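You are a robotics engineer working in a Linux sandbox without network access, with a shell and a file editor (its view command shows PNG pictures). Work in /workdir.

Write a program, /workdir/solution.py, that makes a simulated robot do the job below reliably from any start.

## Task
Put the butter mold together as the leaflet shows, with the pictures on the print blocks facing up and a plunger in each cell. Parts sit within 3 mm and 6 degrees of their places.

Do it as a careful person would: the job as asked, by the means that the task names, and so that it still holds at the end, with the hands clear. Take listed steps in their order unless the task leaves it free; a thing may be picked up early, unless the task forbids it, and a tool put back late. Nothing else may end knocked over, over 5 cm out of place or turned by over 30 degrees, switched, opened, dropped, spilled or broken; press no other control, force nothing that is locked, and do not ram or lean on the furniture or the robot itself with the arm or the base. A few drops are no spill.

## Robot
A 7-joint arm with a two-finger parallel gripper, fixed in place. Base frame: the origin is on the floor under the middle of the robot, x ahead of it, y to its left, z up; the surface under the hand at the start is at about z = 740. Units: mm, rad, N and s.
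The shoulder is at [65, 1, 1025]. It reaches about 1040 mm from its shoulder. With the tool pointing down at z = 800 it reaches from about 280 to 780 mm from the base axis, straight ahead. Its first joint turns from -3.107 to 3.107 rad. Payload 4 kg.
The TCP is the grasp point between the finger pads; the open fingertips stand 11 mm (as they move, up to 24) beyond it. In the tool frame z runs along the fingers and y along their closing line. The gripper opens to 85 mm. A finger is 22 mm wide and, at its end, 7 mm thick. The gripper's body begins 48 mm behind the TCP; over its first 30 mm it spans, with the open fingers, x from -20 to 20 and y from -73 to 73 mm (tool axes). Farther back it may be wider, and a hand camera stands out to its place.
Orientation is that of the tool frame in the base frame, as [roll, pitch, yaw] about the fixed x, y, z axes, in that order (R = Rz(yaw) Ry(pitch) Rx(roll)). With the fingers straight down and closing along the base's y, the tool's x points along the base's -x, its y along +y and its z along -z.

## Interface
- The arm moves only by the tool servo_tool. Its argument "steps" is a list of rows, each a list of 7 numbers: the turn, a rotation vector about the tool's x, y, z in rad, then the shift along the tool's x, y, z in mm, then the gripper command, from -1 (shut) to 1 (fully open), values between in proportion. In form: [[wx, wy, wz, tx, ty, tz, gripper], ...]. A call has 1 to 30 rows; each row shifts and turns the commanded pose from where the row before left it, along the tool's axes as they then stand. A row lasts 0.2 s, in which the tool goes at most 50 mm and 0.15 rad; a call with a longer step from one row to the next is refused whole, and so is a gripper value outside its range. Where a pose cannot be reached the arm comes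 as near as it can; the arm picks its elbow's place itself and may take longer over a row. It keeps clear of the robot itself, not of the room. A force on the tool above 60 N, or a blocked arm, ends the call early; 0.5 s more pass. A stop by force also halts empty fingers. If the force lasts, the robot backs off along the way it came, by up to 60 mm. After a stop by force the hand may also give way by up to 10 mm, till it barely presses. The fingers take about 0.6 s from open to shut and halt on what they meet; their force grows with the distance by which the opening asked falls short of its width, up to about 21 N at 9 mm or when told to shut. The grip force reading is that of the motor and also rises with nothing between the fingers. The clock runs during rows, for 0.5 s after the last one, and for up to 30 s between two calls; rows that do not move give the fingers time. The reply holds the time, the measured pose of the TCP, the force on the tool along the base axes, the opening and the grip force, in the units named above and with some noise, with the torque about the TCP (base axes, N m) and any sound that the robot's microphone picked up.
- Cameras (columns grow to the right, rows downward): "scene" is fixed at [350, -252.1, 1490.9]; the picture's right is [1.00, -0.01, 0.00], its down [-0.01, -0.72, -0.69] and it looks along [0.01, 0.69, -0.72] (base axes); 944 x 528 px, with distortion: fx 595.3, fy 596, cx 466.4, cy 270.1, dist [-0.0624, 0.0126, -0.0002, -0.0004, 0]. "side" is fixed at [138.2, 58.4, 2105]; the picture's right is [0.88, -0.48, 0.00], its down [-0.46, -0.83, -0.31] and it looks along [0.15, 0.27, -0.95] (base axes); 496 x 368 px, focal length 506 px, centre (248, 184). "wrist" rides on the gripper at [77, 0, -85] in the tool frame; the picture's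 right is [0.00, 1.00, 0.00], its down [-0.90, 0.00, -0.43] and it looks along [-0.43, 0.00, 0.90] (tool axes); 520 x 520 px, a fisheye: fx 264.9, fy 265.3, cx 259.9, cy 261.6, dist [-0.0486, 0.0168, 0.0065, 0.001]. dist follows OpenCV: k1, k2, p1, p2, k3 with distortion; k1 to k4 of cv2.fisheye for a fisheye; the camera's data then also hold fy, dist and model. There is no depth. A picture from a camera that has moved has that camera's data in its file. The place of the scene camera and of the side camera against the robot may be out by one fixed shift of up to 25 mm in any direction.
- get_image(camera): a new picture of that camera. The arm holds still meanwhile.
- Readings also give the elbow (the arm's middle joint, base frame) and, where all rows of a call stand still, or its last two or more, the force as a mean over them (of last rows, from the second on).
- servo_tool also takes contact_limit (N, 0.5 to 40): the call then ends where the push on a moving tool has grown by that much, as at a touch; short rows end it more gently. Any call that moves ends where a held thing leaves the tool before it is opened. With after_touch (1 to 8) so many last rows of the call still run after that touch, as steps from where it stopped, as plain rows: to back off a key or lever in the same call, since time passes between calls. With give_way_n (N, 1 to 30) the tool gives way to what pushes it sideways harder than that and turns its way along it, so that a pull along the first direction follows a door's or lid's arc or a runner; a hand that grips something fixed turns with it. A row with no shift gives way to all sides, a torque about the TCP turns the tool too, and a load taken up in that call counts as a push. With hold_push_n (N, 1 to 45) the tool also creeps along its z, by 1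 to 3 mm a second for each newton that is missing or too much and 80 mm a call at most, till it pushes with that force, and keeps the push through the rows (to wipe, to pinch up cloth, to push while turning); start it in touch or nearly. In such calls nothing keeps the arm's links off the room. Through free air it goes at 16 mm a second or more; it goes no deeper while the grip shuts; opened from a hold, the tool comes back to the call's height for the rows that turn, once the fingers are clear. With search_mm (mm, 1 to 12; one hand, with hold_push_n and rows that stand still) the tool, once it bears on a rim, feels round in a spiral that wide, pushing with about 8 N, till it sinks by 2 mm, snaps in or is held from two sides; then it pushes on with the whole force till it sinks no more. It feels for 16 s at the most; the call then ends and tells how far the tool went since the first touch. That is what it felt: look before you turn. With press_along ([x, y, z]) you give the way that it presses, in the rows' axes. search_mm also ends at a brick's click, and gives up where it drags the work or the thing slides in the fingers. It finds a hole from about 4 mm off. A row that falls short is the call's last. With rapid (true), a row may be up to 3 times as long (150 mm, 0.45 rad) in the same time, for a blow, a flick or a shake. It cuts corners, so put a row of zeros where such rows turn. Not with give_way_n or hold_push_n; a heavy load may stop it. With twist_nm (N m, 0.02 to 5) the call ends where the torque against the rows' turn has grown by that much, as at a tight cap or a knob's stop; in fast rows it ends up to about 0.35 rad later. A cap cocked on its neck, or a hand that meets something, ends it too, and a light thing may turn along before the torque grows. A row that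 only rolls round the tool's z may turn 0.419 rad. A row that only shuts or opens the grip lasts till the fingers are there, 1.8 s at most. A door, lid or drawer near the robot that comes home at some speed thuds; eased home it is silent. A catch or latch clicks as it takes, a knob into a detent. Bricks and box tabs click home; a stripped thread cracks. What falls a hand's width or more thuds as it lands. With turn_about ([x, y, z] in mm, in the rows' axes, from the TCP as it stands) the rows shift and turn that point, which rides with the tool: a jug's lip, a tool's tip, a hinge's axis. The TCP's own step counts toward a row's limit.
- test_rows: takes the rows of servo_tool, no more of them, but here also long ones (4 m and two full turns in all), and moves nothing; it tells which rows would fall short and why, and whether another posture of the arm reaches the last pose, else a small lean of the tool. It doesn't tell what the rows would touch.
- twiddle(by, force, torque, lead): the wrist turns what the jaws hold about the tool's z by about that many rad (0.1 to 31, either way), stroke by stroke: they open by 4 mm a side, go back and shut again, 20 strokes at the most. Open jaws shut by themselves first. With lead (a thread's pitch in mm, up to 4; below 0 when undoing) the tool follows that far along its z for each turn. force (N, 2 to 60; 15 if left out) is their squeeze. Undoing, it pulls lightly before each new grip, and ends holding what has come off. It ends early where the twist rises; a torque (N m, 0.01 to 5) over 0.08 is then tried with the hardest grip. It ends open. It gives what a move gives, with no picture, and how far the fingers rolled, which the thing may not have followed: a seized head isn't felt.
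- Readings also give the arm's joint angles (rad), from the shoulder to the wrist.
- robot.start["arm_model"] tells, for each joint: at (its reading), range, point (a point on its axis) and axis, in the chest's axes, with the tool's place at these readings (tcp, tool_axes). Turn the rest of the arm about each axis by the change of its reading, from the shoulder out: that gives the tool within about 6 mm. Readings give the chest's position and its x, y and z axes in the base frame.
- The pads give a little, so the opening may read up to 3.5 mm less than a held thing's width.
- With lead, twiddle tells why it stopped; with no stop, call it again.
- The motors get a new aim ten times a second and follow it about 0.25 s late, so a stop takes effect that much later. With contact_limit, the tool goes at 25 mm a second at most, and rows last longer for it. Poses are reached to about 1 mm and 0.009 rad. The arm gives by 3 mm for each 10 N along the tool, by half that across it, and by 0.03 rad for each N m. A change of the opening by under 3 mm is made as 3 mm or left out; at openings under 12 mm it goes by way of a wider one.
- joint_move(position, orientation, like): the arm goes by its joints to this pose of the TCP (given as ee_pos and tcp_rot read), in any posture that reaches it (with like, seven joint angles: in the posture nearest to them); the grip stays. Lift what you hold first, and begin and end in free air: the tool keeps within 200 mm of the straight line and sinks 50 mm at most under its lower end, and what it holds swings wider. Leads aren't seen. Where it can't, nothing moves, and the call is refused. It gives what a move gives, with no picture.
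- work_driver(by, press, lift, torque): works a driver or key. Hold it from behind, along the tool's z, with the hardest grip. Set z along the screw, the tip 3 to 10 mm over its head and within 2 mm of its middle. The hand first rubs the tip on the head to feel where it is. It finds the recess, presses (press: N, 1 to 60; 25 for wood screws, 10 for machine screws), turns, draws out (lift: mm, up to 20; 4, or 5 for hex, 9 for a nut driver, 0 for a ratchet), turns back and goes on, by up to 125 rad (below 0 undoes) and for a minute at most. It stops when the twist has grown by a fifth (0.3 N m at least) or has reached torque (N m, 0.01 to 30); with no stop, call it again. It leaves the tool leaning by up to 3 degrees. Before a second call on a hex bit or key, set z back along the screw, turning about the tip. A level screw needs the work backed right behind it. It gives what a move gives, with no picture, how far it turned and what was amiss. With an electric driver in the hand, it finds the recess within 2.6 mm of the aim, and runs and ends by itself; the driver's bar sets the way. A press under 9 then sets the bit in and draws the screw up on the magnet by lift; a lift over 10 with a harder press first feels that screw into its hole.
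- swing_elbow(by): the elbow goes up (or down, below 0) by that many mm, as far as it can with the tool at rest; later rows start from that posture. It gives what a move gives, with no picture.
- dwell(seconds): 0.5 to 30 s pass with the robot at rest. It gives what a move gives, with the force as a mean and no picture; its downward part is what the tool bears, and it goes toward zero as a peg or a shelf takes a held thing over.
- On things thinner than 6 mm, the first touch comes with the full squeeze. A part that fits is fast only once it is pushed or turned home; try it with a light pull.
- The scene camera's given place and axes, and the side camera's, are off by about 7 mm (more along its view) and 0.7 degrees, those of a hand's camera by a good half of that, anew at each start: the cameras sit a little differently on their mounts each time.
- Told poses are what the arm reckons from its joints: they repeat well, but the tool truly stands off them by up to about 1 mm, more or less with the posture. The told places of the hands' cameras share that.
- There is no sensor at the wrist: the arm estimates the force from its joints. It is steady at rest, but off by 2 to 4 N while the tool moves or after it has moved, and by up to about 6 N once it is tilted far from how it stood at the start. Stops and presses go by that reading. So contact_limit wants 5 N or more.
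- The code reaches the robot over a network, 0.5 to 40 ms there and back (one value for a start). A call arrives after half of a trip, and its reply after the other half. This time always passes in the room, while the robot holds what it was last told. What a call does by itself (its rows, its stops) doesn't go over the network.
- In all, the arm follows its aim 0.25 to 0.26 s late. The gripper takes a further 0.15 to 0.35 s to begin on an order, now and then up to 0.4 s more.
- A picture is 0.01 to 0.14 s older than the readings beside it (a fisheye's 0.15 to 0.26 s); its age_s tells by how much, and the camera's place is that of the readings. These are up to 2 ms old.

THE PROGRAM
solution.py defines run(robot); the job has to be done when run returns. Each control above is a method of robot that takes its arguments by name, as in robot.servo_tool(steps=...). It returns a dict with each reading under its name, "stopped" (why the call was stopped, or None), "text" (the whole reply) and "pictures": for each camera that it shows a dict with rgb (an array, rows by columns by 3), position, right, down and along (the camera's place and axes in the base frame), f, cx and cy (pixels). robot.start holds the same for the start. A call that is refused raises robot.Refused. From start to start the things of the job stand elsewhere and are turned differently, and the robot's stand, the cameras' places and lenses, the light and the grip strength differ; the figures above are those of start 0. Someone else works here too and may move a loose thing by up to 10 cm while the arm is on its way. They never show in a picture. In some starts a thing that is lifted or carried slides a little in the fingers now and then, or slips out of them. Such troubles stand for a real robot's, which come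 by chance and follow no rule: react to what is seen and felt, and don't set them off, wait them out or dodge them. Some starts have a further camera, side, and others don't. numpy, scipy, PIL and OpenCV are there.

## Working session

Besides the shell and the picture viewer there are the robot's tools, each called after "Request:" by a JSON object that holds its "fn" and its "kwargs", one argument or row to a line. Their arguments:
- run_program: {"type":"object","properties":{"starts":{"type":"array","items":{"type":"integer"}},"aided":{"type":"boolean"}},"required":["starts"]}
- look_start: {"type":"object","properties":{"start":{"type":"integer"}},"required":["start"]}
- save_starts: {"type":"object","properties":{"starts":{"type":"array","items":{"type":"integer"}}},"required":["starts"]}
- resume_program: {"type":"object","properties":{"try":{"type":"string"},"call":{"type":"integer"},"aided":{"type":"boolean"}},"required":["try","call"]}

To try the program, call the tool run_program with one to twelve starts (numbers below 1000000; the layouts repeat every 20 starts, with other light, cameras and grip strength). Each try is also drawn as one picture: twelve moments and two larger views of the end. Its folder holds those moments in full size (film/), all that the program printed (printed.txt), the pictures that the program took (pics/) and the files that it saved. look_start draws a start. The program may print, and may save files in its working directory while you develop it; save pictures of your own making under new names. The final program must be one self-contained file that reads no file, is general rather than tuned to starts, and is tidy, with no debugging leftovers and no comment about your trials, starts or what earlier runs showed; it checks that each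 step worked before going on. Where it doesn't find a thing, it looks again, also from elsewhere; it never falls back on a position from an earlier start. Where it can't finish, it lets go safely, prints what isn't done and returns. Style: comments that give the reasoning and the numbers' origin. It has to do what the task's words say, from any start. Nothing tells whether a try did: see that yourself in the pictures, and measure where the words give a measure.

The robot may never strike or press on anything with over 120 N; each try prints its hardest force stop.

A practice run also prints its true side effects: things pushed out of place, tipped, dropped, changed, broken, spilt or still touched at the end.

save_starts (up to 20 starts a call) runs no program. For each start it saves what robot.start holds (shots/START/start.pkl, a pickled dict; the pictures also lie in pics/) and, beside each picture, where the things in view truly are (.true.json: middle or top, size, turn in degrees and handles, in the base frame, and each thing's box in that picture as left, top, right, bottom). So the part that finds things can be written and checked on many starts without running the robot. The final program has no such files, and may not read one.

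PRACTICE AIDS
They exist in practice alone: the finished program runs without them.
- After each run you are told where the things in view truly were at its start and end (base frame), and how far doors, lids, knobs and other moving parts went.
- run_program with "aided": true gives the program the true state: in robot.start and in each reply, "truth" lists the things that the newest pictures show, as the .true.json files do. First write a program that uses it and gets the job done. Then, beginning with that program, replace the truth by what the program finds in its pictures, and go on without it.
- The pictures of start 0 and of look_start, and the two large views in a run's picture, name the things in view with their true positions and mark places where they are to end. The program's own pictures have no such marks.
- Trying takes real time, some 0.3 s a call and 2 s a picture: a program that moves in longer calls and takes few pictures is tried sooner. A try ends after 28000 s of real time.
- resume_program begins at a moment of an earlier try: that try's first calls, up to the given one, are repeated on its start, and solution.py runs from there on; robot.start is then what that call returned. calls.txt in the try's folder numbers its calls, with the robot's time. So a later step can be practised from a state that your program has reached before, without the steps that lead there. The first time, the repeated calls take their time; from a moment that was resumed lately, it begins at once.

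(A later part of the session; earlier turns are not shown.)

```bash
cd /workdir && cat src/30_arm.py src/40_bench.py
```

```text
# ---------------------------------------------------------------- the arm

class Arm:
    """Moves the tool to poses in the base frame and keeps the newest readings."""

    def __init__(self, robot):
        self.robot = robot
        self.read(robot.start)
        self.aim = self.pose
        self.grip = 1.0
        model = robot.start["arm_model"]
        points = np.array(model["point"]) + robot.start["chest position"]
        self.shoulder = np.array([points[0, 0], points[0, 1], points[1, 2]])
        self.upper = np.linalg.norm(points[3] - points[1])
        self.fore = np.linalg.norm(points[5] - points[3])
        self.hand = np.linalg.norm(np.array(model["tcp"]) - model["point"][5])

    def read(self, reply):
        self.reply = reply
        self.pose = frame(reply["ee_pos"], Rotation.from_euler("xyz", reply["tcp_rot"]).as_matrix())
        self.width = reply["gripper_width"]

    def bearing(self, p):
        return np.arctan2(p[1] - self.shoulder[1], p[0] - self.shoulder[0])

    def joints(self, T):
        """The joint angles for T with the elbow straight up, or None beyond the reach."""
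        wrist = T[:3, 3] - self.hand * T[:3, 2]
        way = wrist - self.shoulder
        far = np.linalg.norm(way)
        bend = (far ** 2 - self.upper ** 2 - self.fore ** 2) / (2 * self.upper * self.fore)
        if abs(bend) > 1:
            return None
        q1, q4 = self.bearing(wrist), np.arccos(bend)
        q2 = np.arccos(way[2] / far) - np.arctan2(self.fore * np.sin(q4), self.upper + self.fore * bend)
        M = (turn((0, 0, q1)) @ turn((0, q2 + q4, 0))).T @ T[:3, :3]
        q5, q6 = np.arctan2(M[1, 2], M[0, 2]), np.arccos(np.clip(M[2, 2], -1, 1))
        q7 = wrap(np.pi - np.arctan2(M[2, 1], -M[2, 0]))
        return np.array([q1, q2, 0, q4, -q5, q6, q7])

    def reaches(self, T, easy=False):
        """Within reach, and clear of the stretched elbow, the straight wrist and the wrist's stop.

        easy allows a little more, for poses that the arm only passes.
        """
        q, more = self.joints(T), 0.08 * easy
        return (q is not None and 0.45 - more < q[3] < 2.4 and 0.2 - more < q[5] < 1.95
                and abs(q[4]) < 1.3 + more and abs(q[6]) < 2.85 + more)

    def wrist(self, T):
        """The hand's heading against the arm's bearing."""
        return wrap(np.arctan2(T[0, 1], -T[1, 1]) - self.bearing(T[:3, 3]))

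    def path(self, start, goal, speed=1.0):
        """Poses a row apart along a straight line, eased at both ends.

        The wrist turns the way round that does not cross its stop, which lies where the
        camera points at the robot.
        """
        swing = self.wrist(goal) - self.wrist(start) + wrap(self.bearing(goal[:3, 3]) - self.bearing(start[:3, 3]))
        lean = rotvec_of((turn((0, 0, swing)) @ start[:3, :3]).T @ goal[:3, :3])
        shift = goal[:3, 3] - start[:3, 3]
        # The easing peaks at 1.5 times the mean step; a row takes 50 mm and 0.15 rad at most.
        rows = max(np.linalg.norm(shift) / 32, (abs(swing) + np.linalg.norm(lean)) / 0.095)
        s = np.linspace(0, 1, int(rows / speed) + 2)[1:]
        return [frame(start[:3, 3] + u * shift, turn((0, 0, u * swing)) @ start[:3, :3] @ turn(u * lean))
                for u in s * s * (3 - 2 * s)]

    def follow(self, poses, **options):
        """Runs through the poses, one a row. Returns why it stopped early, or None."""
        for first in range(0, len(poses), 30):
            rows, start = [], self.aim
            for T in poses[first:first + 30]:
                step = inverse(self.aim) @ T
                rows.append([float(v) for v in (*rotvec_of(step[:3, :3]), *step[:3, 3], self.grip)])
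                self.aim = T
            self.read(self.robot.servo_tool(steps=rows, **options))
            stop = self.reply["stopped"]
            if stop and "row's line" in stop:
                line = (self.aim - start)[:3, 3]
                share = (self.pose - start)[:3, 3] @ line / max(line @ line, 1e-9)
                self.aim = stepped(start, share * parts_of(inverse(start) @ self.aim))
                return stop
            if stop or np.linalg.norm((self.pose - self.aim)[:3, 3]) > 5:
                self.aim = self.pose
                return stop or "fell short"
        return None

    def move(self, *goals, speed=1.0):
        """Goes through the goals and rests for two rows, so that a picture shows the end pose."""
        poses = [self.aim]
        for goal in goals:
            poses += self.path(poses[-1], goal, speed)
        stop = self.follow(poses[1:] + poses[-1:] * 2)
        # The motors land within 0.6 mm and 0.0055 rad of their aim; any more means that the aim has drifted.
        shift, swing = (self.pose - self.aim)[:3, 3], rotvec_of(self.pose[:3, :3] @ self.aim[:3, :3].T)
        self.aim = frame(self.aim[:3, 3] + shift - np.clip(shift, -0.6, 0.6),
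                         turn(swing - np.clip(swing, -0.0055, 0.0055)) @ self.aim[:3, :3])
        return stop

    def press(self, goal, limit):
        """Goes slowly straight to goal, or until the push has grown by limit. Returns why it stopped, or None."""
        rows = int(np.linalg.norm(goal[:3, 3] - self.aim[:3, 3]) / 3) + 1
        step = parts_of(inverse(self.aim) @ goal)
        poses = [stepped(self.aim, step * u) for u in np.linspace(0, 1, rows + 1)[1:]]
        return self.follow(poses + poses[-1:], contact_limit=limit)

    def rub(self, offsets, push):
        """Pushes down with a steady force while going through these sideways offsets (30 at most)."""
        down = [float(v) for v in -self.aim[2, :3]]
        self.follow([shifted(self.aim, offset) for offset in offsets], hold_push_n=push, press_along=down)
        # The aim has crept along, and lies 0.3 mm deeper than the tool for each newton.
        self.aim = shifted(self.aim, (self.pose[2, 3] - 0.3 * push - self.aim[2, 3]) * UP)

    def set_opening(self, width):
        grip = float(np.clip(width / 42.5 - 1, -1, 1))
        if grip != self.grip:
            self.grip = grip
            self.follow([self.aim])

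    def raise_elbow(self):
        """The elbow drifts aside as the arm swings about; the planning counts on it being up."""
        if abs(self.reply["joint angles"][2]) > 0.4:
            self.read(self.robot.swing_elbow(by=300))

    def unfold(self, T):
        """Goes to T by the joints, into the posture with the elbow up; along a straight line if that is refused."""
        try:
            self.read(self.robot.joint_move(
                position=[float(v) for v in T[:3, 3]],
                orientation=[float(v) for v in Rotation.from_matrix(T[:3, :3]).as_euler("xyz")],
                like=[float(v) for v in self.joints(T)]))
            self.aim = self.pose if self.reply["stopped"] else T
        except self.robot.Refused:
            self.move(T)


# ---------------------------------------------------------------- what stands on the table

class Bench:
    """What is known of the things on the table, and how they are found in views."""

    def __init__(self, table):
        self.table, self.colour = table, None
        self.base = self.leaflet = self.not_bare = None
        self.trays, self.holders, self.parts, self.failures = [], [], [], []

    def screens(self, but=()):
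        """The things that can hide others from the camera."""
        return [thing for thing in [self.leaflet, self.base] + self.parts if thing and thing not in but]

    def obstacles(self, but=()):
        things = [Thing(TABLE, frame((0, 0, self.table))), self.base] + self.trays + self.holders + self.parts
        if self.leaflet:
            things.append(Thing(SHEET_ROOM, self.leaflet.T))
        return [thing for thing in things if thing and thing not in but]

    def loose(self, kind):
        return [part for part in self.parts if part.kind is kind and part.seat is None]

    def seated(self, kind):
        return {part.seat: part for part in self.parts if part.kind is kind and part.seat is not None}

    def free_seats(self, kind):
        return [index for index in range(len(kind.seats)) if index not in self.seated(kind)]

    def lay_out(self, views, centre, height, half, step, stuff):
        return Map(views, np.array([centre[0], centre[1], self.table + height]), half, step, stuff, self.colour)

    def learn_colour(self, views, centre):
        """The table's colour is the middle one of the greys in the work area."""
        line = np.linspace(-200, 200, 21)
        points = np.array([(centre[0] + x, centre[1] + y, self.table) for x in line for y in line])
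        colours = np.concatenate([view.sample(view.project(points)[None])[0][view.shows(points)] for view in views])
        spread = np.ptp(np.log(colours + 4), axis=1)
        self.colour = np.median(colours[spread <= max(0.25, np.quantile(spread, 0.4))], axis=0)

    def spot_base(self, views, centre):
        """The base's rough pose, or None. Its slots score over 0.6 and nothing else scores 0.5."""
        found = self.lay_out(views, centre, 24, 450, 3, "marble").matches(BASE, 24, np.arange(0, np.pi, 0.05), 1)
        return found[0][1] if found and found[0][0] > 0.5 else None

    def find_leaflet(self, views, centre, bearing):
        yaws = bearing - np.pi / 2 + np.arange(-1, 1, 0.035)
        fits = [fit(SHEET, T @ frame((0, 0, 3), turn((-SHEET_LEAN, 0, 0))), views, [self.base],
                    (8, 5, 1, 0.01, 0.003, 0.03), spreads=(6, 4, 3, 2, 1.5, 1))
                for _, T in self.lay_out(views, centre, 0, 500, 3, "paper").matches(SHEET_FOOT, 1, yaws, 3)]
        T, agreed = max(fits, key=lambda f: f[1], default=(None, 0))
        if agreed > 0.6:
            self.leaflet = Thing(SHEET, T)
        return agreed > 0.6

    def find_trays(self, views, centre):
        """Each tray is the rectangle round the largest patch of its colour."""
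        self.trays = []
        for stuff in ("green tray", "red tray"):
            laid = self.lay_out(views, centre, 8, 750, 4, stuff)
            mask = cv2.morphologyEx((laid.like > 0.4).astype(np.uint8), cv2.MORPH_OPEN, np.ones((2, 2)))
            count, labels, sizes, _ = cv2.connectedComponentsWithStats(cv2.dilate(mask, np.ones((9, 9))))
            if count > 1:
                patch = (labels == 1 + sizes[1:, cv2.CC_STAT_AREA].argmax()) & (mask > 0)
                middle, size, degrees = cv2.minAreaRect(laid.points[patch][:, :2].astype(np.float32))
                if min(size) > 100:
                    self.trays.append(Thing(tray_shape(*size), flat(*middle, self.table, np.radians(degrees))))
        return len(self.trays) == 2

    def find_bare_table(self, views, centre):
        """Keeps the points that aren't sure to be bare table: those of another colour, or beyond trays and leaflet."""
        laid = self.lay_out(views, centre, 0, 600, 5, "table")
        corners = np.vstack([apply(thing.T, thing.shape.points) for thing in self.trays + [self.leaflet]])
        within = np.zeros(laid.like.shape, np.uint8)
        cv2.fillConvexPoly(within, cv2.convexHull(((corners - laid.points[0, 0])[:, :2] / laid.step).astype(np.int32)), 1)
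        self.not_bare = cKDTree(laid.points[(laid.like < 0.7) | (within == 0)][:, :2])

    def floors_under(self, footprints):
        """For each row of points, the height of the tray or bare table under them all with 15 mm to spare, or 0."""
        floors = self.table * (self.not_bare.query(footprints)[0].min(1) > 15)
        for tray in self.trays:
            local = (footprints - tray.T[:2, 3]) @ tray.T[:2, :2]
            floors[(np.abs(local) < tray.shape.half - 23).all((1, 2))] = self.table + TRAY_FLOOR
        return floors

    def failures_near(self, tool):
        """How often a grip with the hand in about this pose has failed."""
        steps = [parts_of(inverse(T) @ tool) for T in self.failures]
        return sum(np.linalg.norm(step[:3]) < 20 and np.linalg.norm(step[3:]) < 0.35 for step in steps)

    def note_holders(self):
        self.holders = [Thing(BOARD_HOLDER if part.kind is BOARDS else DIVIDER_HOLDER, part.T)
                        for part in self.loose(BOARDS) + self.loose(DIVIDERS) if part.T[2, 3] > self.table + 2]

    def missing(self, kind):
        return len(kind.seats) - sum(part.kind is kind for part in self.parts)

    def find_parts(self, views, centre, half):
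        """Adds the missing parts that these views show."""
        # A plunger's foot passes for a block, but no block for a plunger: so plungers go first.
        for kind in (BOARDS, PLUNGERS, BLOCKS, DIVIDERS, CLAMPS):
            if not self.missing(kind):
                continue
            laid = self.lay_out(views, centre, kind.level + TRAY_FLOOR - 1, half, 2, kind.stuff)
            yaws = np.arange(0, min(kind.period, np.pi), min(0.11, 5 / kind.shape.half.max()))
            for score, T in laid.matches(kind.shape, kind.level, yaws, 14):
                if self.missing(kind) and score > 0.3:
                    self.try_part(kind, T, views)

    def try_part(self, kind, T, views):
        """Keeps a match as a part if it is not in another thing's place and all its edges are there."""
        shape, others = kind.shape, self.screens()
        if self.gap_of(shape, shifted(T, 9 * UP)) < -3:
            return
        fits = []
        for flip in np.arange(0, kind.period, np.pi):
            rough = snap(shape, stepped(T, (0, 0, 0, 0, 0, flip)), views, others, level_ranges(shape, 3))
            fits.append(fit(shape, rough, views, others, (3, 3, 3, 0.03, 0.03, 0.05)))
        T, _ = max(fits, key=lambda f: f[1])
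        print("   try", kind.name, T[:3, 3], round(evidence(shape, T, views, others), 2)) if VERBOSE else 0  #DBG
        if evidence(shape, T, views, others) > 0.6 and -2.5 < T[2, 3] - self.table < TRAY_FLOOR + 3.5:
            self.add(kind, T, views)

    def settle(self, shape, T, views, others):
        """The pose exactly level on the tray or table, if the views bear that out as well as T; or else T."""
        on_tray = any((np.abs(apply(inverse(tray.T), T[:3, 3])[:2]) < tray.shape.half).all() for tray in self.trays)
        floor = self.table + TRAY_FLOOR * on_tray
        if abs(T[2, 3] - floor) < 6 and tilt_of(T) < 0.1:
            # Far parts are seen from one side only, so their height is unsure along the sight line.
            sight = T[:3, 3] - np.mean([view.eye for view in views], axis=0)
            level = flat(*(T[:3, 3] + sight * (floor - T[2, 3]) / sight[2]), yaw_of(T))
            level, agreed = fit(shape, level, views, others, (3, 3, 1e-9, 1e-9, 1e-9, 0.05))
            if agreed > agreement(shape, T, views, others) - 0.04:
                return level
        return T

    def seat_of(self, kind, T):
        """The seat that a part at T sits in, or None. The limits leave a margin to the task's 3 mm and 6 degrees."""
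        for (index, seat), turned in itertools.product(enumerate(kind.seats), kind.turns):
            miss = inverse(self.base.T @ seat @ turned) @ T
            sunk = (apply(miss, kind.shape.skin) - kind.shape.skin)[:, 2]
            middle = kind.shape.bounds[0].mean(0)
            if (np.linalg.norm(apply(miss, middle) - middle) < 2.5 and np.abs(sunk).max() < 2.8
                    and np.linalg.norm(parts_of(miss)[3:]) < 0.085):
                return index
        return None

    def unchecked(self):
        """The first kind of which a part was put in since the mold was last looked over, or None."""
        return next((kind for kind in STEPS if not all(part.checked for part in self.seated(kind).values())), None)

    def check_seats(self, views):
        """Drops the parts that are not seen in their seats after all, and returns them. Seated ones show 65 % of their edges or more."""
        lost = []
        for part in [part for part in self.parts if part.seat is not None]:
            others = self.screens(but=[part])
            T = snap(part.shape, part.T, views, others, (1.5, 1.5, 0, 0, 0, 0.05 * (part.kind is PLUNGERS)))
            T, _ = fit(part.shape, T, views, others, (1, 1, 1, 0.02, 0.02, 0.03))
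            hits, total = support(part.shape, T, views, others)
            print("   check", part.kind.name, part.seat, parts_of(inverse(part.T) @ T) * MR, hits, total, self.seat_of(part.kind, T))  #DBG
            part.checked = True
            if hits < 0.55 * total - 20 or hits > 100 and self.seat_of(part.kind, T) is None:
                lost.append(part)
        self.parts = [part for part in self.parts if part not in lost]
        return lost

    def forget_moved(self, views, centre):
        """Drops the loose parts round a place that are no longer seen where they were."""
        for part in [part for part in self.parts if part.seat is None]:
            if np.linalg.norm((part.T[:3, 3] - centre)[:2]) < 200 + part.shape.half.max():
                others = self.screens(but=[part])
                T, _ = fit(part.shape, part.T, views, others, (2, 2, 1, 0.02, 0.02, 0.03))
                hits, total = support(part.shape, T, views, others)
                if hits > 0.7 * total + 30:
                    part.T = self.settle(part.shape, T, views, others)
                elif hits < 0.62 * total - 50:
                    print("   forget", part.kind.name, part.T[:3, 3], hits, total)  #DBG
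                    self.parts.remove(part)

    def hull(self, views, centre):
        laid = self.lay_out(views, centre, 0, 450, 5, "table")
        labels, _ = ndimage.label(laid.like > 0.7)
        top = np.vstack([laid.points[labels == 1 + np.bincount(labels.ravel(), minlength=2)[1:].argmax()]]
                        + [apply(tray.T, tray.shape.points) for tray in self.trays])
        # The tallest thing to be found is a plunger that stands on the dividers, 160 mm.
        return Hull(views, np.r_[centre[:2] - 220, self.table + 1], (440, 440, 165),
                    self.parts + self.holders + [self.leaflet], [self.obstacles()[0], self.base] + self.trays,
                    ConvexHull(top[:, :2]), self.colour)

    def find_fallen(self, views, centre):
        """Adds the missing parts that these views show, however they lie."""
        while any(self.missing(kind) for kind in STEPS):
            hull, others = self.hull(views, centre), self.screens()
            found = []
            for kind in filter(self.missing, STEPS):
                for T in self.guesses(kind, hull, views):
                    T, _ = fit(kind.shape, T, views, others, (4, 4, 4, 0.15, 0.15, 0.15), spreads=(5, 4, 3, 2.5, 2, 1.5, 1))
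                    print("      cand", kind.name, T[:3, 3], T[2, :3], support(kind.shape, T, views, others), round(evidence(kind.shape, T, views, others), 2), round(self.gap_of(kind.shape, T), 1)) if VERBOSE else 0  #DBG
                    if self.gap_of(kind.shape, T) > -9:
                        found.append((evidence(kind.shape, T, views, others), kind, T))
            sure, kind, T = max(found, key=lambda f: f[0], default=(0, None, None))
            if sure < 0.6:
                return
            self.add(kind, T, views)
            print("   fallen", kind.name, self.parts[-1].T[:3, 3], self.parts[-1].T[2, :3], round(sure, 2), self.parts[-1].level, self.parts[-1].seat)  #DBG

    def guesses(self, kind, hull, views):
        """Rough poses for a missing part: where it fits the hull, and in its free seats, where wood all round hides it from the hull."""
        for lump in hull.lumps:
            for T in hull.matches(kind.shape, lump, 2 if kind is BOARDS else 6):
                # The hull is too coarse to show a board's grooves and notches.
                yield from [T] + [BOARD.flipped(T, axis) for axis in range(3) if kind is BOARDS]
        for index in self.free_seats(kind):
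            T = shifted(self.seat_pose(kind, index), kind.entry / 2 * UP)
            yield snap(kind.shape, T, views, self.screens(), (1, 1, kind.entry / 2 + 1, 0, 0, 0))

    def gap_of(self, shape, T):
        return min(Thing(shape, T).gap(other) for other in self.obstacles())

    def add(self, kind, T, views):
        """Takes note of a part that was seen at T."""
        shape, others = kind.shape, self.screens()
        if kind is BLOCKS:
            # The picture darkens a third of its side's middle, the grain next to none of the other's.
            shares = [ink(shape, pose, views, others) for pose in (T, shape.flipped(T, 0))]
            print("   ink", shares) if VERBOSE else 0  #DBG
            top, bottom = (0.12 if share is None else share for share in shares)
            T = T if top >= bottom else shape.flipped(T, 0)
        part = Part(kind, T)
        part.T = self.settle(shape, part.T, views, others)
        part.seat = self.seat_of(kind, part.T)
        if kind is BLOCKS and abs(apply(inverse(self.base.T), part.middle)[1]) > 1:
            # A block that stands out further than this keeps a board from going in.
            part.seat = None
        self.parts.append(part)

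    def lift_needed(self, part):
        """How far the part has to rise to be clear of all else, or None if something lies on it."""
        others = self.obstacles(but=[part])
        for height in range(10, 120, 10):
            gap = min(Thing(part.shape, shifted(part.T, height * UP)).gap(other) for other in others)
            if gap < -4:
                return None
            if gap > 5 and height >= 20:
                return height
        return None

    def move_mold(self, T):
        """Takes the base to be at T, and the parts in it along with it."""
        for part in self.parts:
            if part.seat is not None:
                part.T = T @ inverse(self.base.T) @ part.T
        self.base.T = T

    def align(self, views, load=()):
        """Measures base and boards in these views, so that the arm's small errors there drop out.

        Returns whether the mold is where it was.
        """
        counts = np.zeros(2)
        for thing, doubt in [(self.base, 0.7)] + [(board, 0.4) for board in self.seated(BOARDS).values()]:
            others = self.screens(but=[thing]) + list(load)
            T, agreed = fit(thing.shape, thing.T, views, others, (doubt, doubt, 0.01, 1e-4, 1e-4, doubt / 200))
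            counts += support(thing.shape, T, views, others)
            print("   " + thing.shape.name, parts_of(inverse(thing.T) @ T) * MR, round(agreed, 2), counts)  #DBG
            if agreed > 0.5 and thing is self.base:
                self.move_mold(T)
            elif agreed > 0.5:
                thing.T = T
        return counts[0] >= 0.5 * counts[1]

    def find_mold(self, views):
        """Follows the mold if it has been moved."""
        was = self.base.T
        if not self.align(views):
            laid = self.lay_out(views, was[:3, 3], 24, 300, 3, "marble")
            for _, T in laid.matches(BASE, 24, yaw_of(was) + np.arange(-0.8, 0.8, 0.03), 4):
                self.move_mold(T)
                self.move_mold(snap(BASE, T, views, self.screens(but=[self.base]), level_ranges(BASE, 5)))
                if self.align(views):
                    return
            self.move_mold(was)

    def seat_pose(self, kind, index):
        """Where the part belongs. Each has under a millimetre of play, so it goes by the parts that guide it."""
        seat, boards = kind.seats[index], self.seated(BOARDS)
        if kind in (BLOCKS, BOARDS) or len(boards) < 2:
            return self.base.T @ seat
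        back = inverse(self.base.T)
        right, left = (apply(back @ boards[i].T, (s * seat[0, 3], 0, 0)) for i, s in enumerate((1, -1)))
        across = left - right
        return self.base.T @ flat(*((left + right) / 2)[:2], seat[2, 3], np.arctan2(-across[0], across[1]))
```

```bash
cd /workdir && cat src/50_plan.py; cat dev/footer.py dev/t_plan.py dev/lib.py
```

```text
# ---------------------------------------------------------------- planning

def clearance(tool, opening, obstacles, load=None):
    """How near the hand, and the load (a thing posed in the tool's frame), come to the obstacles."""
    bodies = [Thing(hand_shape(int(round(opening))), tool)] + ([Thing(load.shape, tool @ load.T)] if load else [])
    return min(body.gap(obstacle) for body in bodies for obstacle in obstacles)


# The fingers open this much wider than the part to take it and to let it go.
PICK_ROOM, RELEASE_ROOM = 12, 7
# A part waits this far over its entry while the hand looks, and that much higher for the look before.
HOVER, LOOK_STEP = 10, 22


def strain(arm, tool):
    """How awkward the arm's posture is, or None where it can't take it."""
    if not arm.reaches(tool):
        return None
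    q = arm.joints(tool)
    lean = np.arccos(min(-tool[2, 2], 1))
    lean = 0.5 * lean + 2 * max(lean - 0.8, 0) ** 2 + 0.1 * (tool[2, 0] < -0.1)
    return lean + max(0.7 - q[3], 0) + 2 * max(0.45 - q[5], 0) + max(abs(q[6]) - 2.4, 0) + max(abs(q[4]) - 0.8, 0)


def tightness(arm, grip, T, room, rise, obstacles):
    """The cost of how near the hand comes to things at the part's pose T, or None where that is not safe.

    The open hand comes or goes along its own axis, and the shut one straight up or down by rise.
    """
    hold = T @ grip.tool
    if clearance(hold, grip.width + room, obstacles) < 1.2:
        return None
    back = grip.drawn_back(T)
    if not (arm.reaches(back) and arm.reaches(shifted(hold, (rise + 15) * UP))):
        return None
    poses = [(shifted(hold, u * (back - hold)[:3, 3]), grip.width + room) for u in (0, 0.25, 0.6, 1)]
    poses += [(shifted(hold, u * rise * UP), grip.width) for u in (0, 0.4, 1)]
    least = 25.0
    for pose, opening in poses:
        least = min(least, clearance(pose, opening, obstacles))
        if least < 1.2:
            return None
    return 0.15 * max(2.5 - least, 0)


class Goal:
    """A pose to put a part in: a seat, with its index and the part's turn in it, or else a free spot."""

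    def __init__(self, T, seat=None, turned=None, cost=0.0):
        self.T, self.seat, self.turned, self.cost = T, seat, turned, cost


def transfers(arm, bench, part, approaches, goals):
    """Yields the ways to take the part to one of the goals as (cost, part, grip, goal), the best first.

    The hand holds the part in the same way at both ends. The goals have to share their tilt.
    """
    obstacles = bench.obstacles(but=[part])

    def firmest(approach):
        """The first of its grips that there is room for, with the cost of taking the part so."""
        ends = [(part.T, bench.table), (goals[0].T, apply(goals[0].T, part.shape.skin)[:, 2].min())]
        corners = np.array([corner for b in hand_boxes(approach.width) for corner in itertools.product(*b.T)])
        for grip in approach.grips:
            if all(apply(T @ grip.tool, corners)[:, 2].min() > floor + 1.2 for T, floor in ends):
                cost = tightness(arm, grip, part.T, PICK_ROOM, 20, obstacles)
                if cost is not None and grip.fits:
                    return grip, cost + grip.cost + bench.failures_near(part.T @ grip.tool)
        return None, None

    # The cheap tests come first, and each further one can only raise a choice's cost.
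    choices, order, picks = [], itertools.count(), {}
    for approach in approaches if goals else []:
        start = part.T @ approach.tool
        first = strain(arm, start) if max(start[2, 2], (goals[0].T @ approach.tool)[2, 2]) < -0.25 else None
        for goal in goals if first is not None else []:
            end = goal.T @ approach.tool
            last = strain(arm, end)
            if last is not None:
                cost = goal.cost + first + last + 0.03 * abs(arm.wrist(end) - arm.wrist(start))
                heapq.heappush(choices, (cost, next(order), "pick", approach, goal))
    while choices:
        cost, _, test, hold, goal = heapq.heappop(choices)
        if test == "pick":
            if hold not in picks:
                picks[hold] = firmest(hold)
            (hold, more), test = picks[hold], "put"
        elif test == "put":
            rise = HOVER + (0 if goal.seat is None else part.kind.entry)
            more, test = tightness(arm, hold, goal.T, RELEASE_ROOM, rise, obstacles), None
        else:
            yield cost, part, hold, goal
            continue
        if more is not None:
            heapq.heappush(choices, (cost + more, next(order), test, hold, goal))


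def free_spots(arm, bench, part, rest):
    """Goals where the part, turned by rest from upright, can be set down: for each yaw the nearest few at an easy reach."""
    shape = part.shape
    middle = shape.bounds[0].mean(0)
    outline = apply(frame(R=rest), shape.skin - middle)
    others = [thing for thing in bench.obstacles(but=[part])[1:] if thing not in bench.trays]
    taken = cKDTree(np.vstack([apply(thing.T, thing.shape.skin)[:, :2] for thing in others]))
    line = np.arange(-500, 500, 20)
    spots = bench.base.T[:2, 3] + np.array(list(itertools.product(line, line)))
    costs = (np.abs(np.linalg.norm(spots - arm.shoulder[:2], axis=1) - 520) / 400
             + np.linalg.norm(spots - part.middle[:2], axis=1) / 1000
             + np.maximum(90 - taken.query(spots)[0], 0) / 200)
    spots, costs = spots[np.argsort(costs)[:1200]], np.sort(costs)
    goals = []
    for yaw in ALL_ROUND:
        footprints = spots[:, None] + apply(flat(0, 0, 0, yaw), outline[::len(outline) // 30])[:, :2]
        floors, found = bench.floors_under(footprints), []
        for i in np.nonzero((floors > 0) & (taken.query(footprints)[0].min(1) > 20))[0]:
            if len(found) < 4 and all(np.linalg.norm(spots[i] - spots[j]) > 70 for j in found):
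                T = flat(*spots[i], floors[i] - outline[:, 2].min(), yaw) @ frame(-rest @ middle, rest)
                if min(Thing(shape, T).gap(other) for other in others) > 15:
                    found.append(i)
                    goals.append(Goal(T, cost=costs[i]))
    return goals


def seat_goals(bench, part):
    """Goals for the part's free seats, but for those that a loose part lies in the way of."""
    kind = part.kind
    loose = [other for other in bench.parts if other.seat is None and other is not part]
    goals = []
    for index in bench.free_seats(kind):
        seat = bench.seat_pose(kind, index)
        if all(Thing(kind.shape, shifted(seat, h * UP)).gap(other) > 0 for other in loose for h in range(0, kind.entry + 20, 10)):
            goals += [Goal(seat @ turned, index, turned) for turned in kind.turns]
    return goals


def has_routes(arm, bench, part, grip, goal):
    """Whether the empty hand gets to the part, and the full one to the goal."""
    rise = HOVER + LOOK_STEP + (0 if goal.seat is None else part.kind.entry)
    lifted, over = (shifted(T @ grip.tool, h * UP) for T, h in ((part.T, bench.lift_needed(part) or 30), (goal.T, rise)))
    return (plan_route(arm, arm.aim, grip.drawn_back(part.T), grip.width + PICK_ROOM, bench.obstacles())
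            and plan_route(arm, lifted, over, grip.width, bench.obstacles(but=[part]), Thing(part.shape, inverse(grip.tool))))


def plan_seating(arm, bench, parts):
    """The best (part, grip, goal) that puts one of the parts into a seat, or None."""
    ways = heapq.merge(*(transfers(arm, bench, part, part.kind.grips, seat_goals(bench, part)) for part in parts),
                       key=lambda way: way[0])
    return next((way[1:] for way in itertools.islice(ways, 8) if has_routes(arm, bench, *way[1:])), None)


def plan_relay(arm, bench, part, stages, leads_on):
    """The best (part, grip, goal) that sets the part down in a rest of one of these stages, or None.

    leads_on(stage) is asked with the part at the goal, and says whether that is of any use.
    """
    kind = part.kind
    for stage in stages:
        ways = heapq.merge(*(transfers(arm, bench, part, kind.grips + kind.approaches, free_spots(arm, bench, part, rest))
                             for rest in kind.rests[stage]), key=lambda way: way[0])
        tried = []
        for _, _, grip, goal in ways:
            # A goal that is turned much like one that failed would most likely fail too.
            if not any(np.linalg.norm(parts_of(inverse(T) @ goal.T)[3:]) < 0.5 for T in tried):
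                tried.append(goal.T)
                if has_routes(arm, bench, part, grip, goal) and supposing(part, goal.T, lambda: leads_on(stage)):
                    return part, grip, goal
            if len(tried) == 8:
                break
    return None


def supposing(part, T, question):
    """The answer to a question with the part at T."""
    was, part.T = part.T, Part(part.kind, T).T
    answer = question()
    part.T = was
    return answer


def plan_step(arm, bench, part, stages=None):
    """The first of the handlings that get the part into a seat, each in a rest nearer to upright; or None."""
    stages = len(part.kind.rests) if stages is None else stages
    return (plan_seating(arm, bench, [part])
            or plan_relay(arm, bench, part, range(stages), lambda stage: plan_step(arm, bench, part, stage)))


def plan_drag(arm, bench, part):
    """The shut hand's pose on a flat part, and a shift that brings the part nearer and into the open; or None."""
    obstacles = bench.obstacles(but=[part])
    points = apply(part.T, part.shape.skin)
    top = np.r_[apply(part.T, part.shape.boxes[0].mean(0))[:2], points[:, 2].max()]
    if np.ptp(points[:, 2]) > 25:
        return None
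    bearing = arm.bearing(top)
    shifts = []
    for angle, far in itertools.product(ALL_ROUND, (40, 70, 100)):
        shift = far * np.array([np.cos(angle), np.sin(angle), 0])
        way = [Thing(part.shape, shifted(part.T, u * shift + 2 * UP)) for u in np.linspace(0.2, 1, 5)]
        if np.cos(angle - bearing) < 0.2 and all(step.gap(obstacle) > 1 for step in way for obstacle in obstacles):
            room = min(way[-1].gap(thing, 80) for thing in bench.screens(but=[part]))
            shifts.append((max(np.linalg.norm((top + shift - arm.shoulder)[:2]), 650) - room + 0.1 * far, shift))
    corners = np.array([(x, y, fingertip(0)) for x in (-11, 11) for y in (-7, 7)])
    tools = []
    for lean, aside, heading in itertools.product((0, 0.25, 0.5, 0.75), (0, -0.5, 0.5), ALL_ROUND):
        tilt = turn(lean * np.array([np.sin(bearing + aside), -np.cos(bearing + aside), 0]))
        R = tilt @ hand_pose(top, heading)[:3, :3]
        lowest = min(corners @ R.T, key=lambda corner: corner[2]) if lean else R @ corners.mean(0)
        tools.append(frame(top - lowest, R))
    tools = sorted((tool for tool in tools if arm.reaches(tool)), key=lambda tool: strain(arm, tool))
    for (_, shift), tool in itertools.product(sorted(shifts, key=lambda s: s[0])[:6], tools):
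        poses = [shifted(tool, u * shift + h * UP) for u, h in ((0, 0), (0, 25), (0.5, 0), (1, 0), (1, 25))]
        if all(arm.reaches(T) and clearance(T, 0, obstacles) > 5 for T in poses):
            return tool, shift
    return None


def plan_route(arm, start, goal, opening, obstacles, load=None):
    """Waypoints from start to goal, as low as is safe, or None.

    The hand rises, crosses and comes down. Where the leaflet or the reach is in the way of that,
    it first draws back towards the robot.
    """
    def drawn_back(T, by):
        bearing = arm.bearing(T[:3, 3])
        return shifted(T, -by * np.array([np.cos(bearing), np.sin(bearing), 0]))

    def safe(a, b, margin):
        poses = arm.path(a, b, speed=0.5)
        poses = poses[len(poses) // 2:] + poses[:len(poses) // 2]
        return (all(arm.reaches(T, easy=True) for T in poses)
                and all(clearance(T, opening, obstacles, load) >= margin for T in poses))

    rooms = [min(clearance(T, opening, obstacles, load) - 1, 9) for T in (start, goal)]
    if safe(start, goal, 15):
        return [goal]
    lowest = max(start[2, 3], goal[2, 3])
    tries = itertools.product((0, 15, 30, 50, 75, 110, 160, 230), *[(0, 50, 110, 190)] * 2)
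    checked = {}
    for lift, *backs in sorted(tries, key=lambda t: t[0] + 0.4 * (t[1] + t[2])):
        legs = []
        for end, (T, back) in enumerate(zip((start, goal), backs)):
            top = shifted(T, (lowest + lift - T[2, 3]) * UP)
            if (end, lift, back) not in checked:
                far = drawn_back(top, back)
                ways = [[top, far], [far]] + [[shifted(T, h * UP), far] for h in (25, 60)] if back else [[top]]
                checked[end, lift, back] = next(
                    (way for way in ways if all(safe(a, b, rooms[end]) for a, b in zip([T] + way, way))), None)
            legs.append(checked[end, lift, back])
        if legs[0] and legs[1] and safe(legs[0][-1], legs[1][-1], 9):
            return legs[0] + legs[1][::-1] + [goal]
    return None


# ======== development only: record every call; for rehearsing the recovery, let chosen parts fall
import pickle as _pk, time as _tm, traceback as _tb, random as _rnd
_run = run
INJECT = {}
#INJECT#
class _Rec:
    def __init__(s, r):
        s._r = r; s.start = r.start; s.Refused = r.Refused; s.log = [("start", {}, s._pack(r.start))]
        s.drop = False; s.width = 85; s.rnd = _rnd.Random(int(sum(r.start["pictures"]["wrist"]["rgb"][::50, ::50].ravel().astype(int))) + INJECT.get("seed", 0))
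    def _pack(s, o):
        o = dict(o)
        if o.get("pictures"):
            o["pictures"] = {c: {**p, "rgb": cv2.imencode(".png", p["rgb"])[1]} for c, p in o["pictures"].items()}
        return o
    def __getattr__(s, n):
        f = getattr(s._r, n)
        def g(**k):
            if n == "servo_tool" and s.drop and len(k["steps"]) > 8:
                s.drop = False; rows = [list(r) for r in k["steps"]]
                cut = s.rnd.randint(*INJECT.get("rows", (2, 14))); cut = min(cut, len(rows) - 5); rows = rows[:cut + 4]
                for r in rows[cut:]: r[6] = min(1, (s.width + 9) / 42.5 - 1)
                f(steps=rows); o = dict(f(steps=[[0, 0, 0, 0, 0, 0, -1]])); o["stopped"] = "the held thing left the tool"
                print("INJECT at row", cut)
            else: o = f(**k)
            s.width = o.get("gripper_width", s.width)
            s.log.append((n, k, s._pack(o))); return o
        return g
_take = Job.take
def _take2(job, part, grip):
    _take(job, part, grip)
    name = part.kind.name
    if INJECT.get(name, 0) > 0 and part.level and REC.rnd.random() < INJECT.get("p", 1):
        INJECT[name] -= 1; REC.drop = True
Job.take = _take2
def _state(job):
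    b = job.bench
    return dict(call=len(REC.log) - 1, mount=job.mount, table=b.table, colour=b.colour, base=b.base.T.copy(), leaflet=b.leaflet.T, trays=[(t.T, 2 * t.shape.half - 2) for t in b.trays],
      holders=[(h.shape is BOARD_HOLDER, h.T) for h in b.holders], parts=[(p.kind.name, p.T.copy(), p.seat) for p in b.parts], not_bare=b.not_bare.data)
CASES = []
_explore = Job.explore
def _explore2(job, views, centre):
    c = _state(job); c["centre"] = centre; c["views"] = [v.call for v in views]; CASES.append(c)
    _explore(job, views, centre); c["after"] = [(p.kind.name, p.T.copy(), p.seat) for p in job.bench.parts]
Job.explore = _explore2
_look = Job.look
def _look2(job):
    v = _look(job); v.call = len(REC.log) - 1; return v
Job.look = _look2
REC = None
def run(robot):
    global REC
    REC = _Rec(robot); t = _tm.time(); c = _tm.process_time()
    np.set_printoptions(precision=1, suppress=True, linewidth=200, legacy="1.25")
    import contextlib
    try:
        with open("dbg.txt", "w") as f, contextlib.redirect_stdout(f): _run(REC)
    finally:
        print("".join(l for l in open("dbg.txt") if not l.startswith(" ") and " call " not in l and not l.startswith(("base", "missing")))[-400:])
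        _pk.dump(REC.log, open("log.pkl", "wb")); _pk.dump(CASES, open("cases.pkl", "wb"))
        open("time.txt", "w").write("%.0f s real, %.0f s cpu\n" % (_tm.time() - t, _tm.process_time() - c))
"""Can the planner stand up parts that lie in random ways on the table?"""
exec(open('/workdir/dev/lib.py').read())
import time
class Stop(Exception): pass
class J(Job):
    def __init__(s,b,arm): s.bench,s.arm,s.held=b,arm,None; s.steps=[]
    def transfer(s,part,grip,goal):
        b=s.bench; l=lambda T: round(float(np.arccos(min(1,-T[2,2]))*np.sign(T[2,0])),2)
        s.steps.append(f'w{grip.width:.0f} c{grip.cost:.2f} {l(part.T@grip.tool)}>{l(goal.T@grip.tool)} '+('seat' if goal.seat is not None else 'spot'))
        h=b.lift_needed(part) or 30; b.parts.remove(part); load=Thing(part.shape,inverse(grip.tool))
        rise=HOVER+22+(0 if goal.seat is None else part.kind.entry)
        if plan_route(s.arm,s.arm.aim,grip.drawn_back(part.T),grip.width+12,b.obstacles()+[part]) is None: s.steps.append('NOROUTE1')
        if plan_route(s.arm,shifted(part.T@grip.tool,h*UP),shifted(goal.T@grip.tool,rise*UP),grip.width,b.obstacles(),load) is None: s.steps.append('NOROUTE2')
        if goal.seat is not None: raise Stop
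        b.parts.append(Part(part.kind,goal.T))
    def drag(s,part,tool,shift): s.steps.append('drag'); part.T=shifted(part.T,shift)
REC=type('R',(),{'log':[]})
rng=np.random.default_rng(int(sys.argv[1]))
RESTS={'block edge':(BLOCKS,turn((np.pi/2,0,0))),'block over':(BLOCKS,turn((np.pi,0,0))),'divider flat':(DIVIDERS,turn((0,np.pi/2,0))),'divider edge':(DIVIDERS,turn((np.pi/2,0,0))),
 'clamp flat':(CLAMPS,turn((0,np.pi/2,0))),'plunger side':(PLUNGERS,turn((0,np.pi/2+0.22,0))),'board flat':(BOARDS,turn((np.pi/2,0,0))),'board flat2':(BOARDS,turn((-np.pi/2,0,0))),'board over':(BOARDS,turn((np.pi,0,0)))}
for name,(kind,rest) in RESTS.items():
    if len(sys.argv)>3 and not any(a in name for a in sys.argv[3:]): continue
    for n in range(int(sys.argv[2])):
        s=int(rng.integers(20)); b,arm=full(s); arm.aim=Job.high_pose(type('x',(),{'arm':arm,'bench':b}),arm.bearing(b.base.T[:3,3]))
        for k in STEPS[:STEPS.index(kind)]:
            for i,p in enumerate(b.loose(k)): p.seat=i; p.T=b.base.T@k.seats[i]
        L=b.loose(kind); keep=L[int(rng.integers(len(L)))]; rest_=[p for p in L if p is not keep]
        for i,p in zip(rng.permutation(len(kind.seats)),rest_): p.seat=int(i); p.T=b.base.T@kind.seats[i]
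        b.parts.remove(keep); sh=kind.shape; mid=sh.bounds[0].mean(0); out=apply(frame(R=rest),sh.skin-mid)
        for tries in range(3000):
            u=rng.random(); xy=(keep.T[:2,3]*u+b.base.T[:2,3]*(1-u))+rng.normal(0,50,2); yaw=rng.uniform(0,6.28)
            fl=b.floors_under(apply(flat(*xy,0,yaw),out[::6]*(0.7,0.7,1))[None,:,:2])[0]
            if not fl: continue
            T=flat(*xy,fl-out[:,2].min(),yaw)@frame(-rest@mid,rest)
            if min(Thing(sh,shifted(T,1.0*UP)).gap(o) for o in b.obstacles())>0.5: break
        else: print(name,s,'no place'); continue
        b.parts.append(Part(kind,T)); j=J(b,arm); t=time.time()
        import io,contextlib
        try:
            with contextlib.redirect_stdout(io.StringIO()):
                for _ in range(7): j.advance(kind)
            j.steps.append('LOOP')
        except Stop: pass
        except Unfinished as e: j.steps.append('STUCK')
        print(name,s,'r%.0f'%np.linalg.norm(xy-arm.shoulder[:2]),'gap%.0f'%min(Thing(sh,T).gap(o,60) for o in b.screens() if o.shape is not sh or o.seat is not None),' | '.join(j.steps),'%.0fs'%(time.time()-t),flush=True)
import glob,pickle,sys,os
_src=''.join(open(f).read() for f in sorted(glob.glob('/workdir/src/*.py')))
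exec(compile(_src,'/workdir/v/all.py','exec'))
open('/workdir/v/all.py','w').write(_src)
np.set_printoptions(precision=2,suppress=True,linewidth=200,legacy="1.25")
def load(run):
    """list of (call index, picture, last readings)"""
    L=pickle.load(open(f'/workdir/runs/{run}/log.pkl','rb')); out=[]; last=None
    for i,(n,k,o) in enumerate(L):
        if 'ee_pos' in o: last=o
        if o.get('pictures') and 'wrist' in o['pictures']:
            p=dict(o['pictures']['wrist']); p['rgb']=cv2.imdecode(p['rgb'],1); out.append((i,p,last))
    return out
def toolT(r): return frame(r['ee_pos'],Rotation.from_euler('xyz',r['tcp_rot']).as_matrix())
def camT(p):
    U,_,V=np.linalg.svd(np.array([p['right'],p['down'],p['along']],float).T); return frame(p['position'],U@V)
import json
def truth(s):
    T={}
    for f in glob.glob(f'/workdir/shots/{s%20}/pics/*.true.json'):
        for t in json.load(open(f))['things']: T[(t['name'],tuple(t['centre']))]=t
    return [(t['name'].split()[-1],flat(t['centre'][0],t['centre'][1],t['foot_top_z'][0],np.radians(t['yaw']))) for t in T.values()]
def draw(view,items,others=(),k=3,crop=None):
    im=cv2.resize(view.rgb[:,:,::-1],None,fx=k,fy=k,interpolation=cv2.INTER_CUBIC); P=[]
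    for i,(sh,T) in enumerate(items):
        e=Edges(sh,T,view,list(others)+[x for j,x in enumerate(items) if j!=i],3)
        for p,c in zip(e.pixels,e.crowded):
            cv2.circle(im,tuple(np.rint(((p+.5)*k-.5)*16).astype(int)),16,(255,255,0) if c else (255,0,255),-1,cv2.LINE_AA,4); P.append(p)
    if crop and P:
        c=(np.min(P,0)+np.max(P,0))/2*k; im=cv2.getRectSubPix(im,(crop,crop),tuple(np.rint(c)))
    return im
def sheet(ims,n,name='/workdir/v/t.png'):
    ims=list(ims)
    while len(ims)%n: ims.append(ims[0]*0)
    cv2.imwrite(name,np.vstack([np.hstack(ims[i:i+n]) for i in range(0,len(ims),n)]))
S={s.name:s for s in (BASE,BOARD,DIVIDER,BLOCK,CLAMP,PLUNGER)}
def survey(s):
    return [os.path.basename(d) for d in glob.glob(f'/workdir/runs/00[67]_start{s}')][0]
def calibrated(s):
    T,mount,tab,L=pickle.load(open(f'/workdir/v/cal{s%2}.pkl','rb'))[s]
    return [View(p,toolT(r)@mount,toolT(r),r['gripper_width']) for i,p,r in load(survey(s))],T,tab,L
def bench_of(s):
    d=pickle.load(open(f'/workdir/v/bench{s%2}.pkl','rb'))[s]; K={k.name:k for k in STEPS}
    b=Bench(d['table']); b.base=Thing(BASE,d['base']); b.leaflet=Thing(SHEET,d['leaflet'])
    b.trays=[Thing(tray_shape(*z),T) for T,z in d['trays']]; b.parts=[Part(K[n],T) for n,T in d['parts']]
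    return b
class FakeRobot:
    def __init__(s,k): s.start=pickle.load(open(f'/workdir/shots/{k}/start.pkl','rb'))
def draw(view,items,others=(),k=3,crop=None):
    im=cv2.resize(view.rgb[:,:,::-1],None,fx=k,fy=k,interpolation=cv2.INTER_CUBIC); P=[]
    for i,(sh,T) in enumerate(items):
        e=Edges(sh,T,view,list(others)+[Thing(*x) for j,x in enumerate(items) if j!=i],3)
        for p,c in zip(e.pixels,e.crowded):
            cv2.circle(im,tuple(np.rint(((p+.5)*k-.5)*16).astype(int)),16,(255,255,0) if c else (255,0,255),-1,cv2.LINE_AA,4); P.append(p)
    if crop and P:
        c=(np.min(P,0)+np.max(P,0))/2*k; im=cv2.getRectSubPix(im,(crop,crop),tuple(np.rint(c)))
    return im
def views_of(run,mount):
    return {i:View(p,toolT(r)@mount,toolT(r),r['gripper_width']) for i,p,r in load(run)}
KINDS={k.name:k for k in STEPS}
def cases_of(run): return pickle.load(open(f'/workdir/v/cases_{run}.pkl','rb'))
def bench_from(c):
    b=Bench(c['table']); b.colour=c['colour']; b.base=Thing(BASE,c['base']); b.leaflet=Thing(SHEET,c['leaflet'])
    b.trays=[Thing(tray_shape(*z),T) for T,z in c['trays']]
    for n,T,seat in c['parts']:
        p=Part(KINDS[n],T); p.seat=seat; b.parts.append(p)
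    return b
RUNS011=['011_start%d'%s for s in (0,1,3,4,6,8,9,10)]
MR=np.array([1,1,1,1000,1000,1000])
def full(s):
    V,T,tab,L=calibrated(s); b=bench_of(s); c=b.base.T[:3,3]; b.learn_colour(V[:3],c); b.find_bare_table(V[:3],c); b.note_holders()
    arm=Arm(FakeRobot(s)); return b,arm
def cases_of(run): return pickle.load(open(f'/workdir/runs/{run}/cases.pkl','rb'))
def bench_from(c):
    b=Bench(c['table']); b.colour=c['colour']; b.base=Thing(BASE,c['base']); b.leaflet=Thing(SHEET,c['leaflet'])
    b.trays=[Thing(tray_shape(*z),T) for T,z in c['trays']]; b.holders=[Thing(BOARD_HOLDER if k else DIVIDER_HOLDER,T) for k,T in c['holders']]; b.not_bare=cKDTree(c['not_bare'])
    for n,T,seat in c['parts']:
        p=Part(KINDS[n],T); p.seat=seat; b.parts.append(p)
    return b
RUNS015=['015_start%d'%s for s in (20,21,23,24,28,29)]
```

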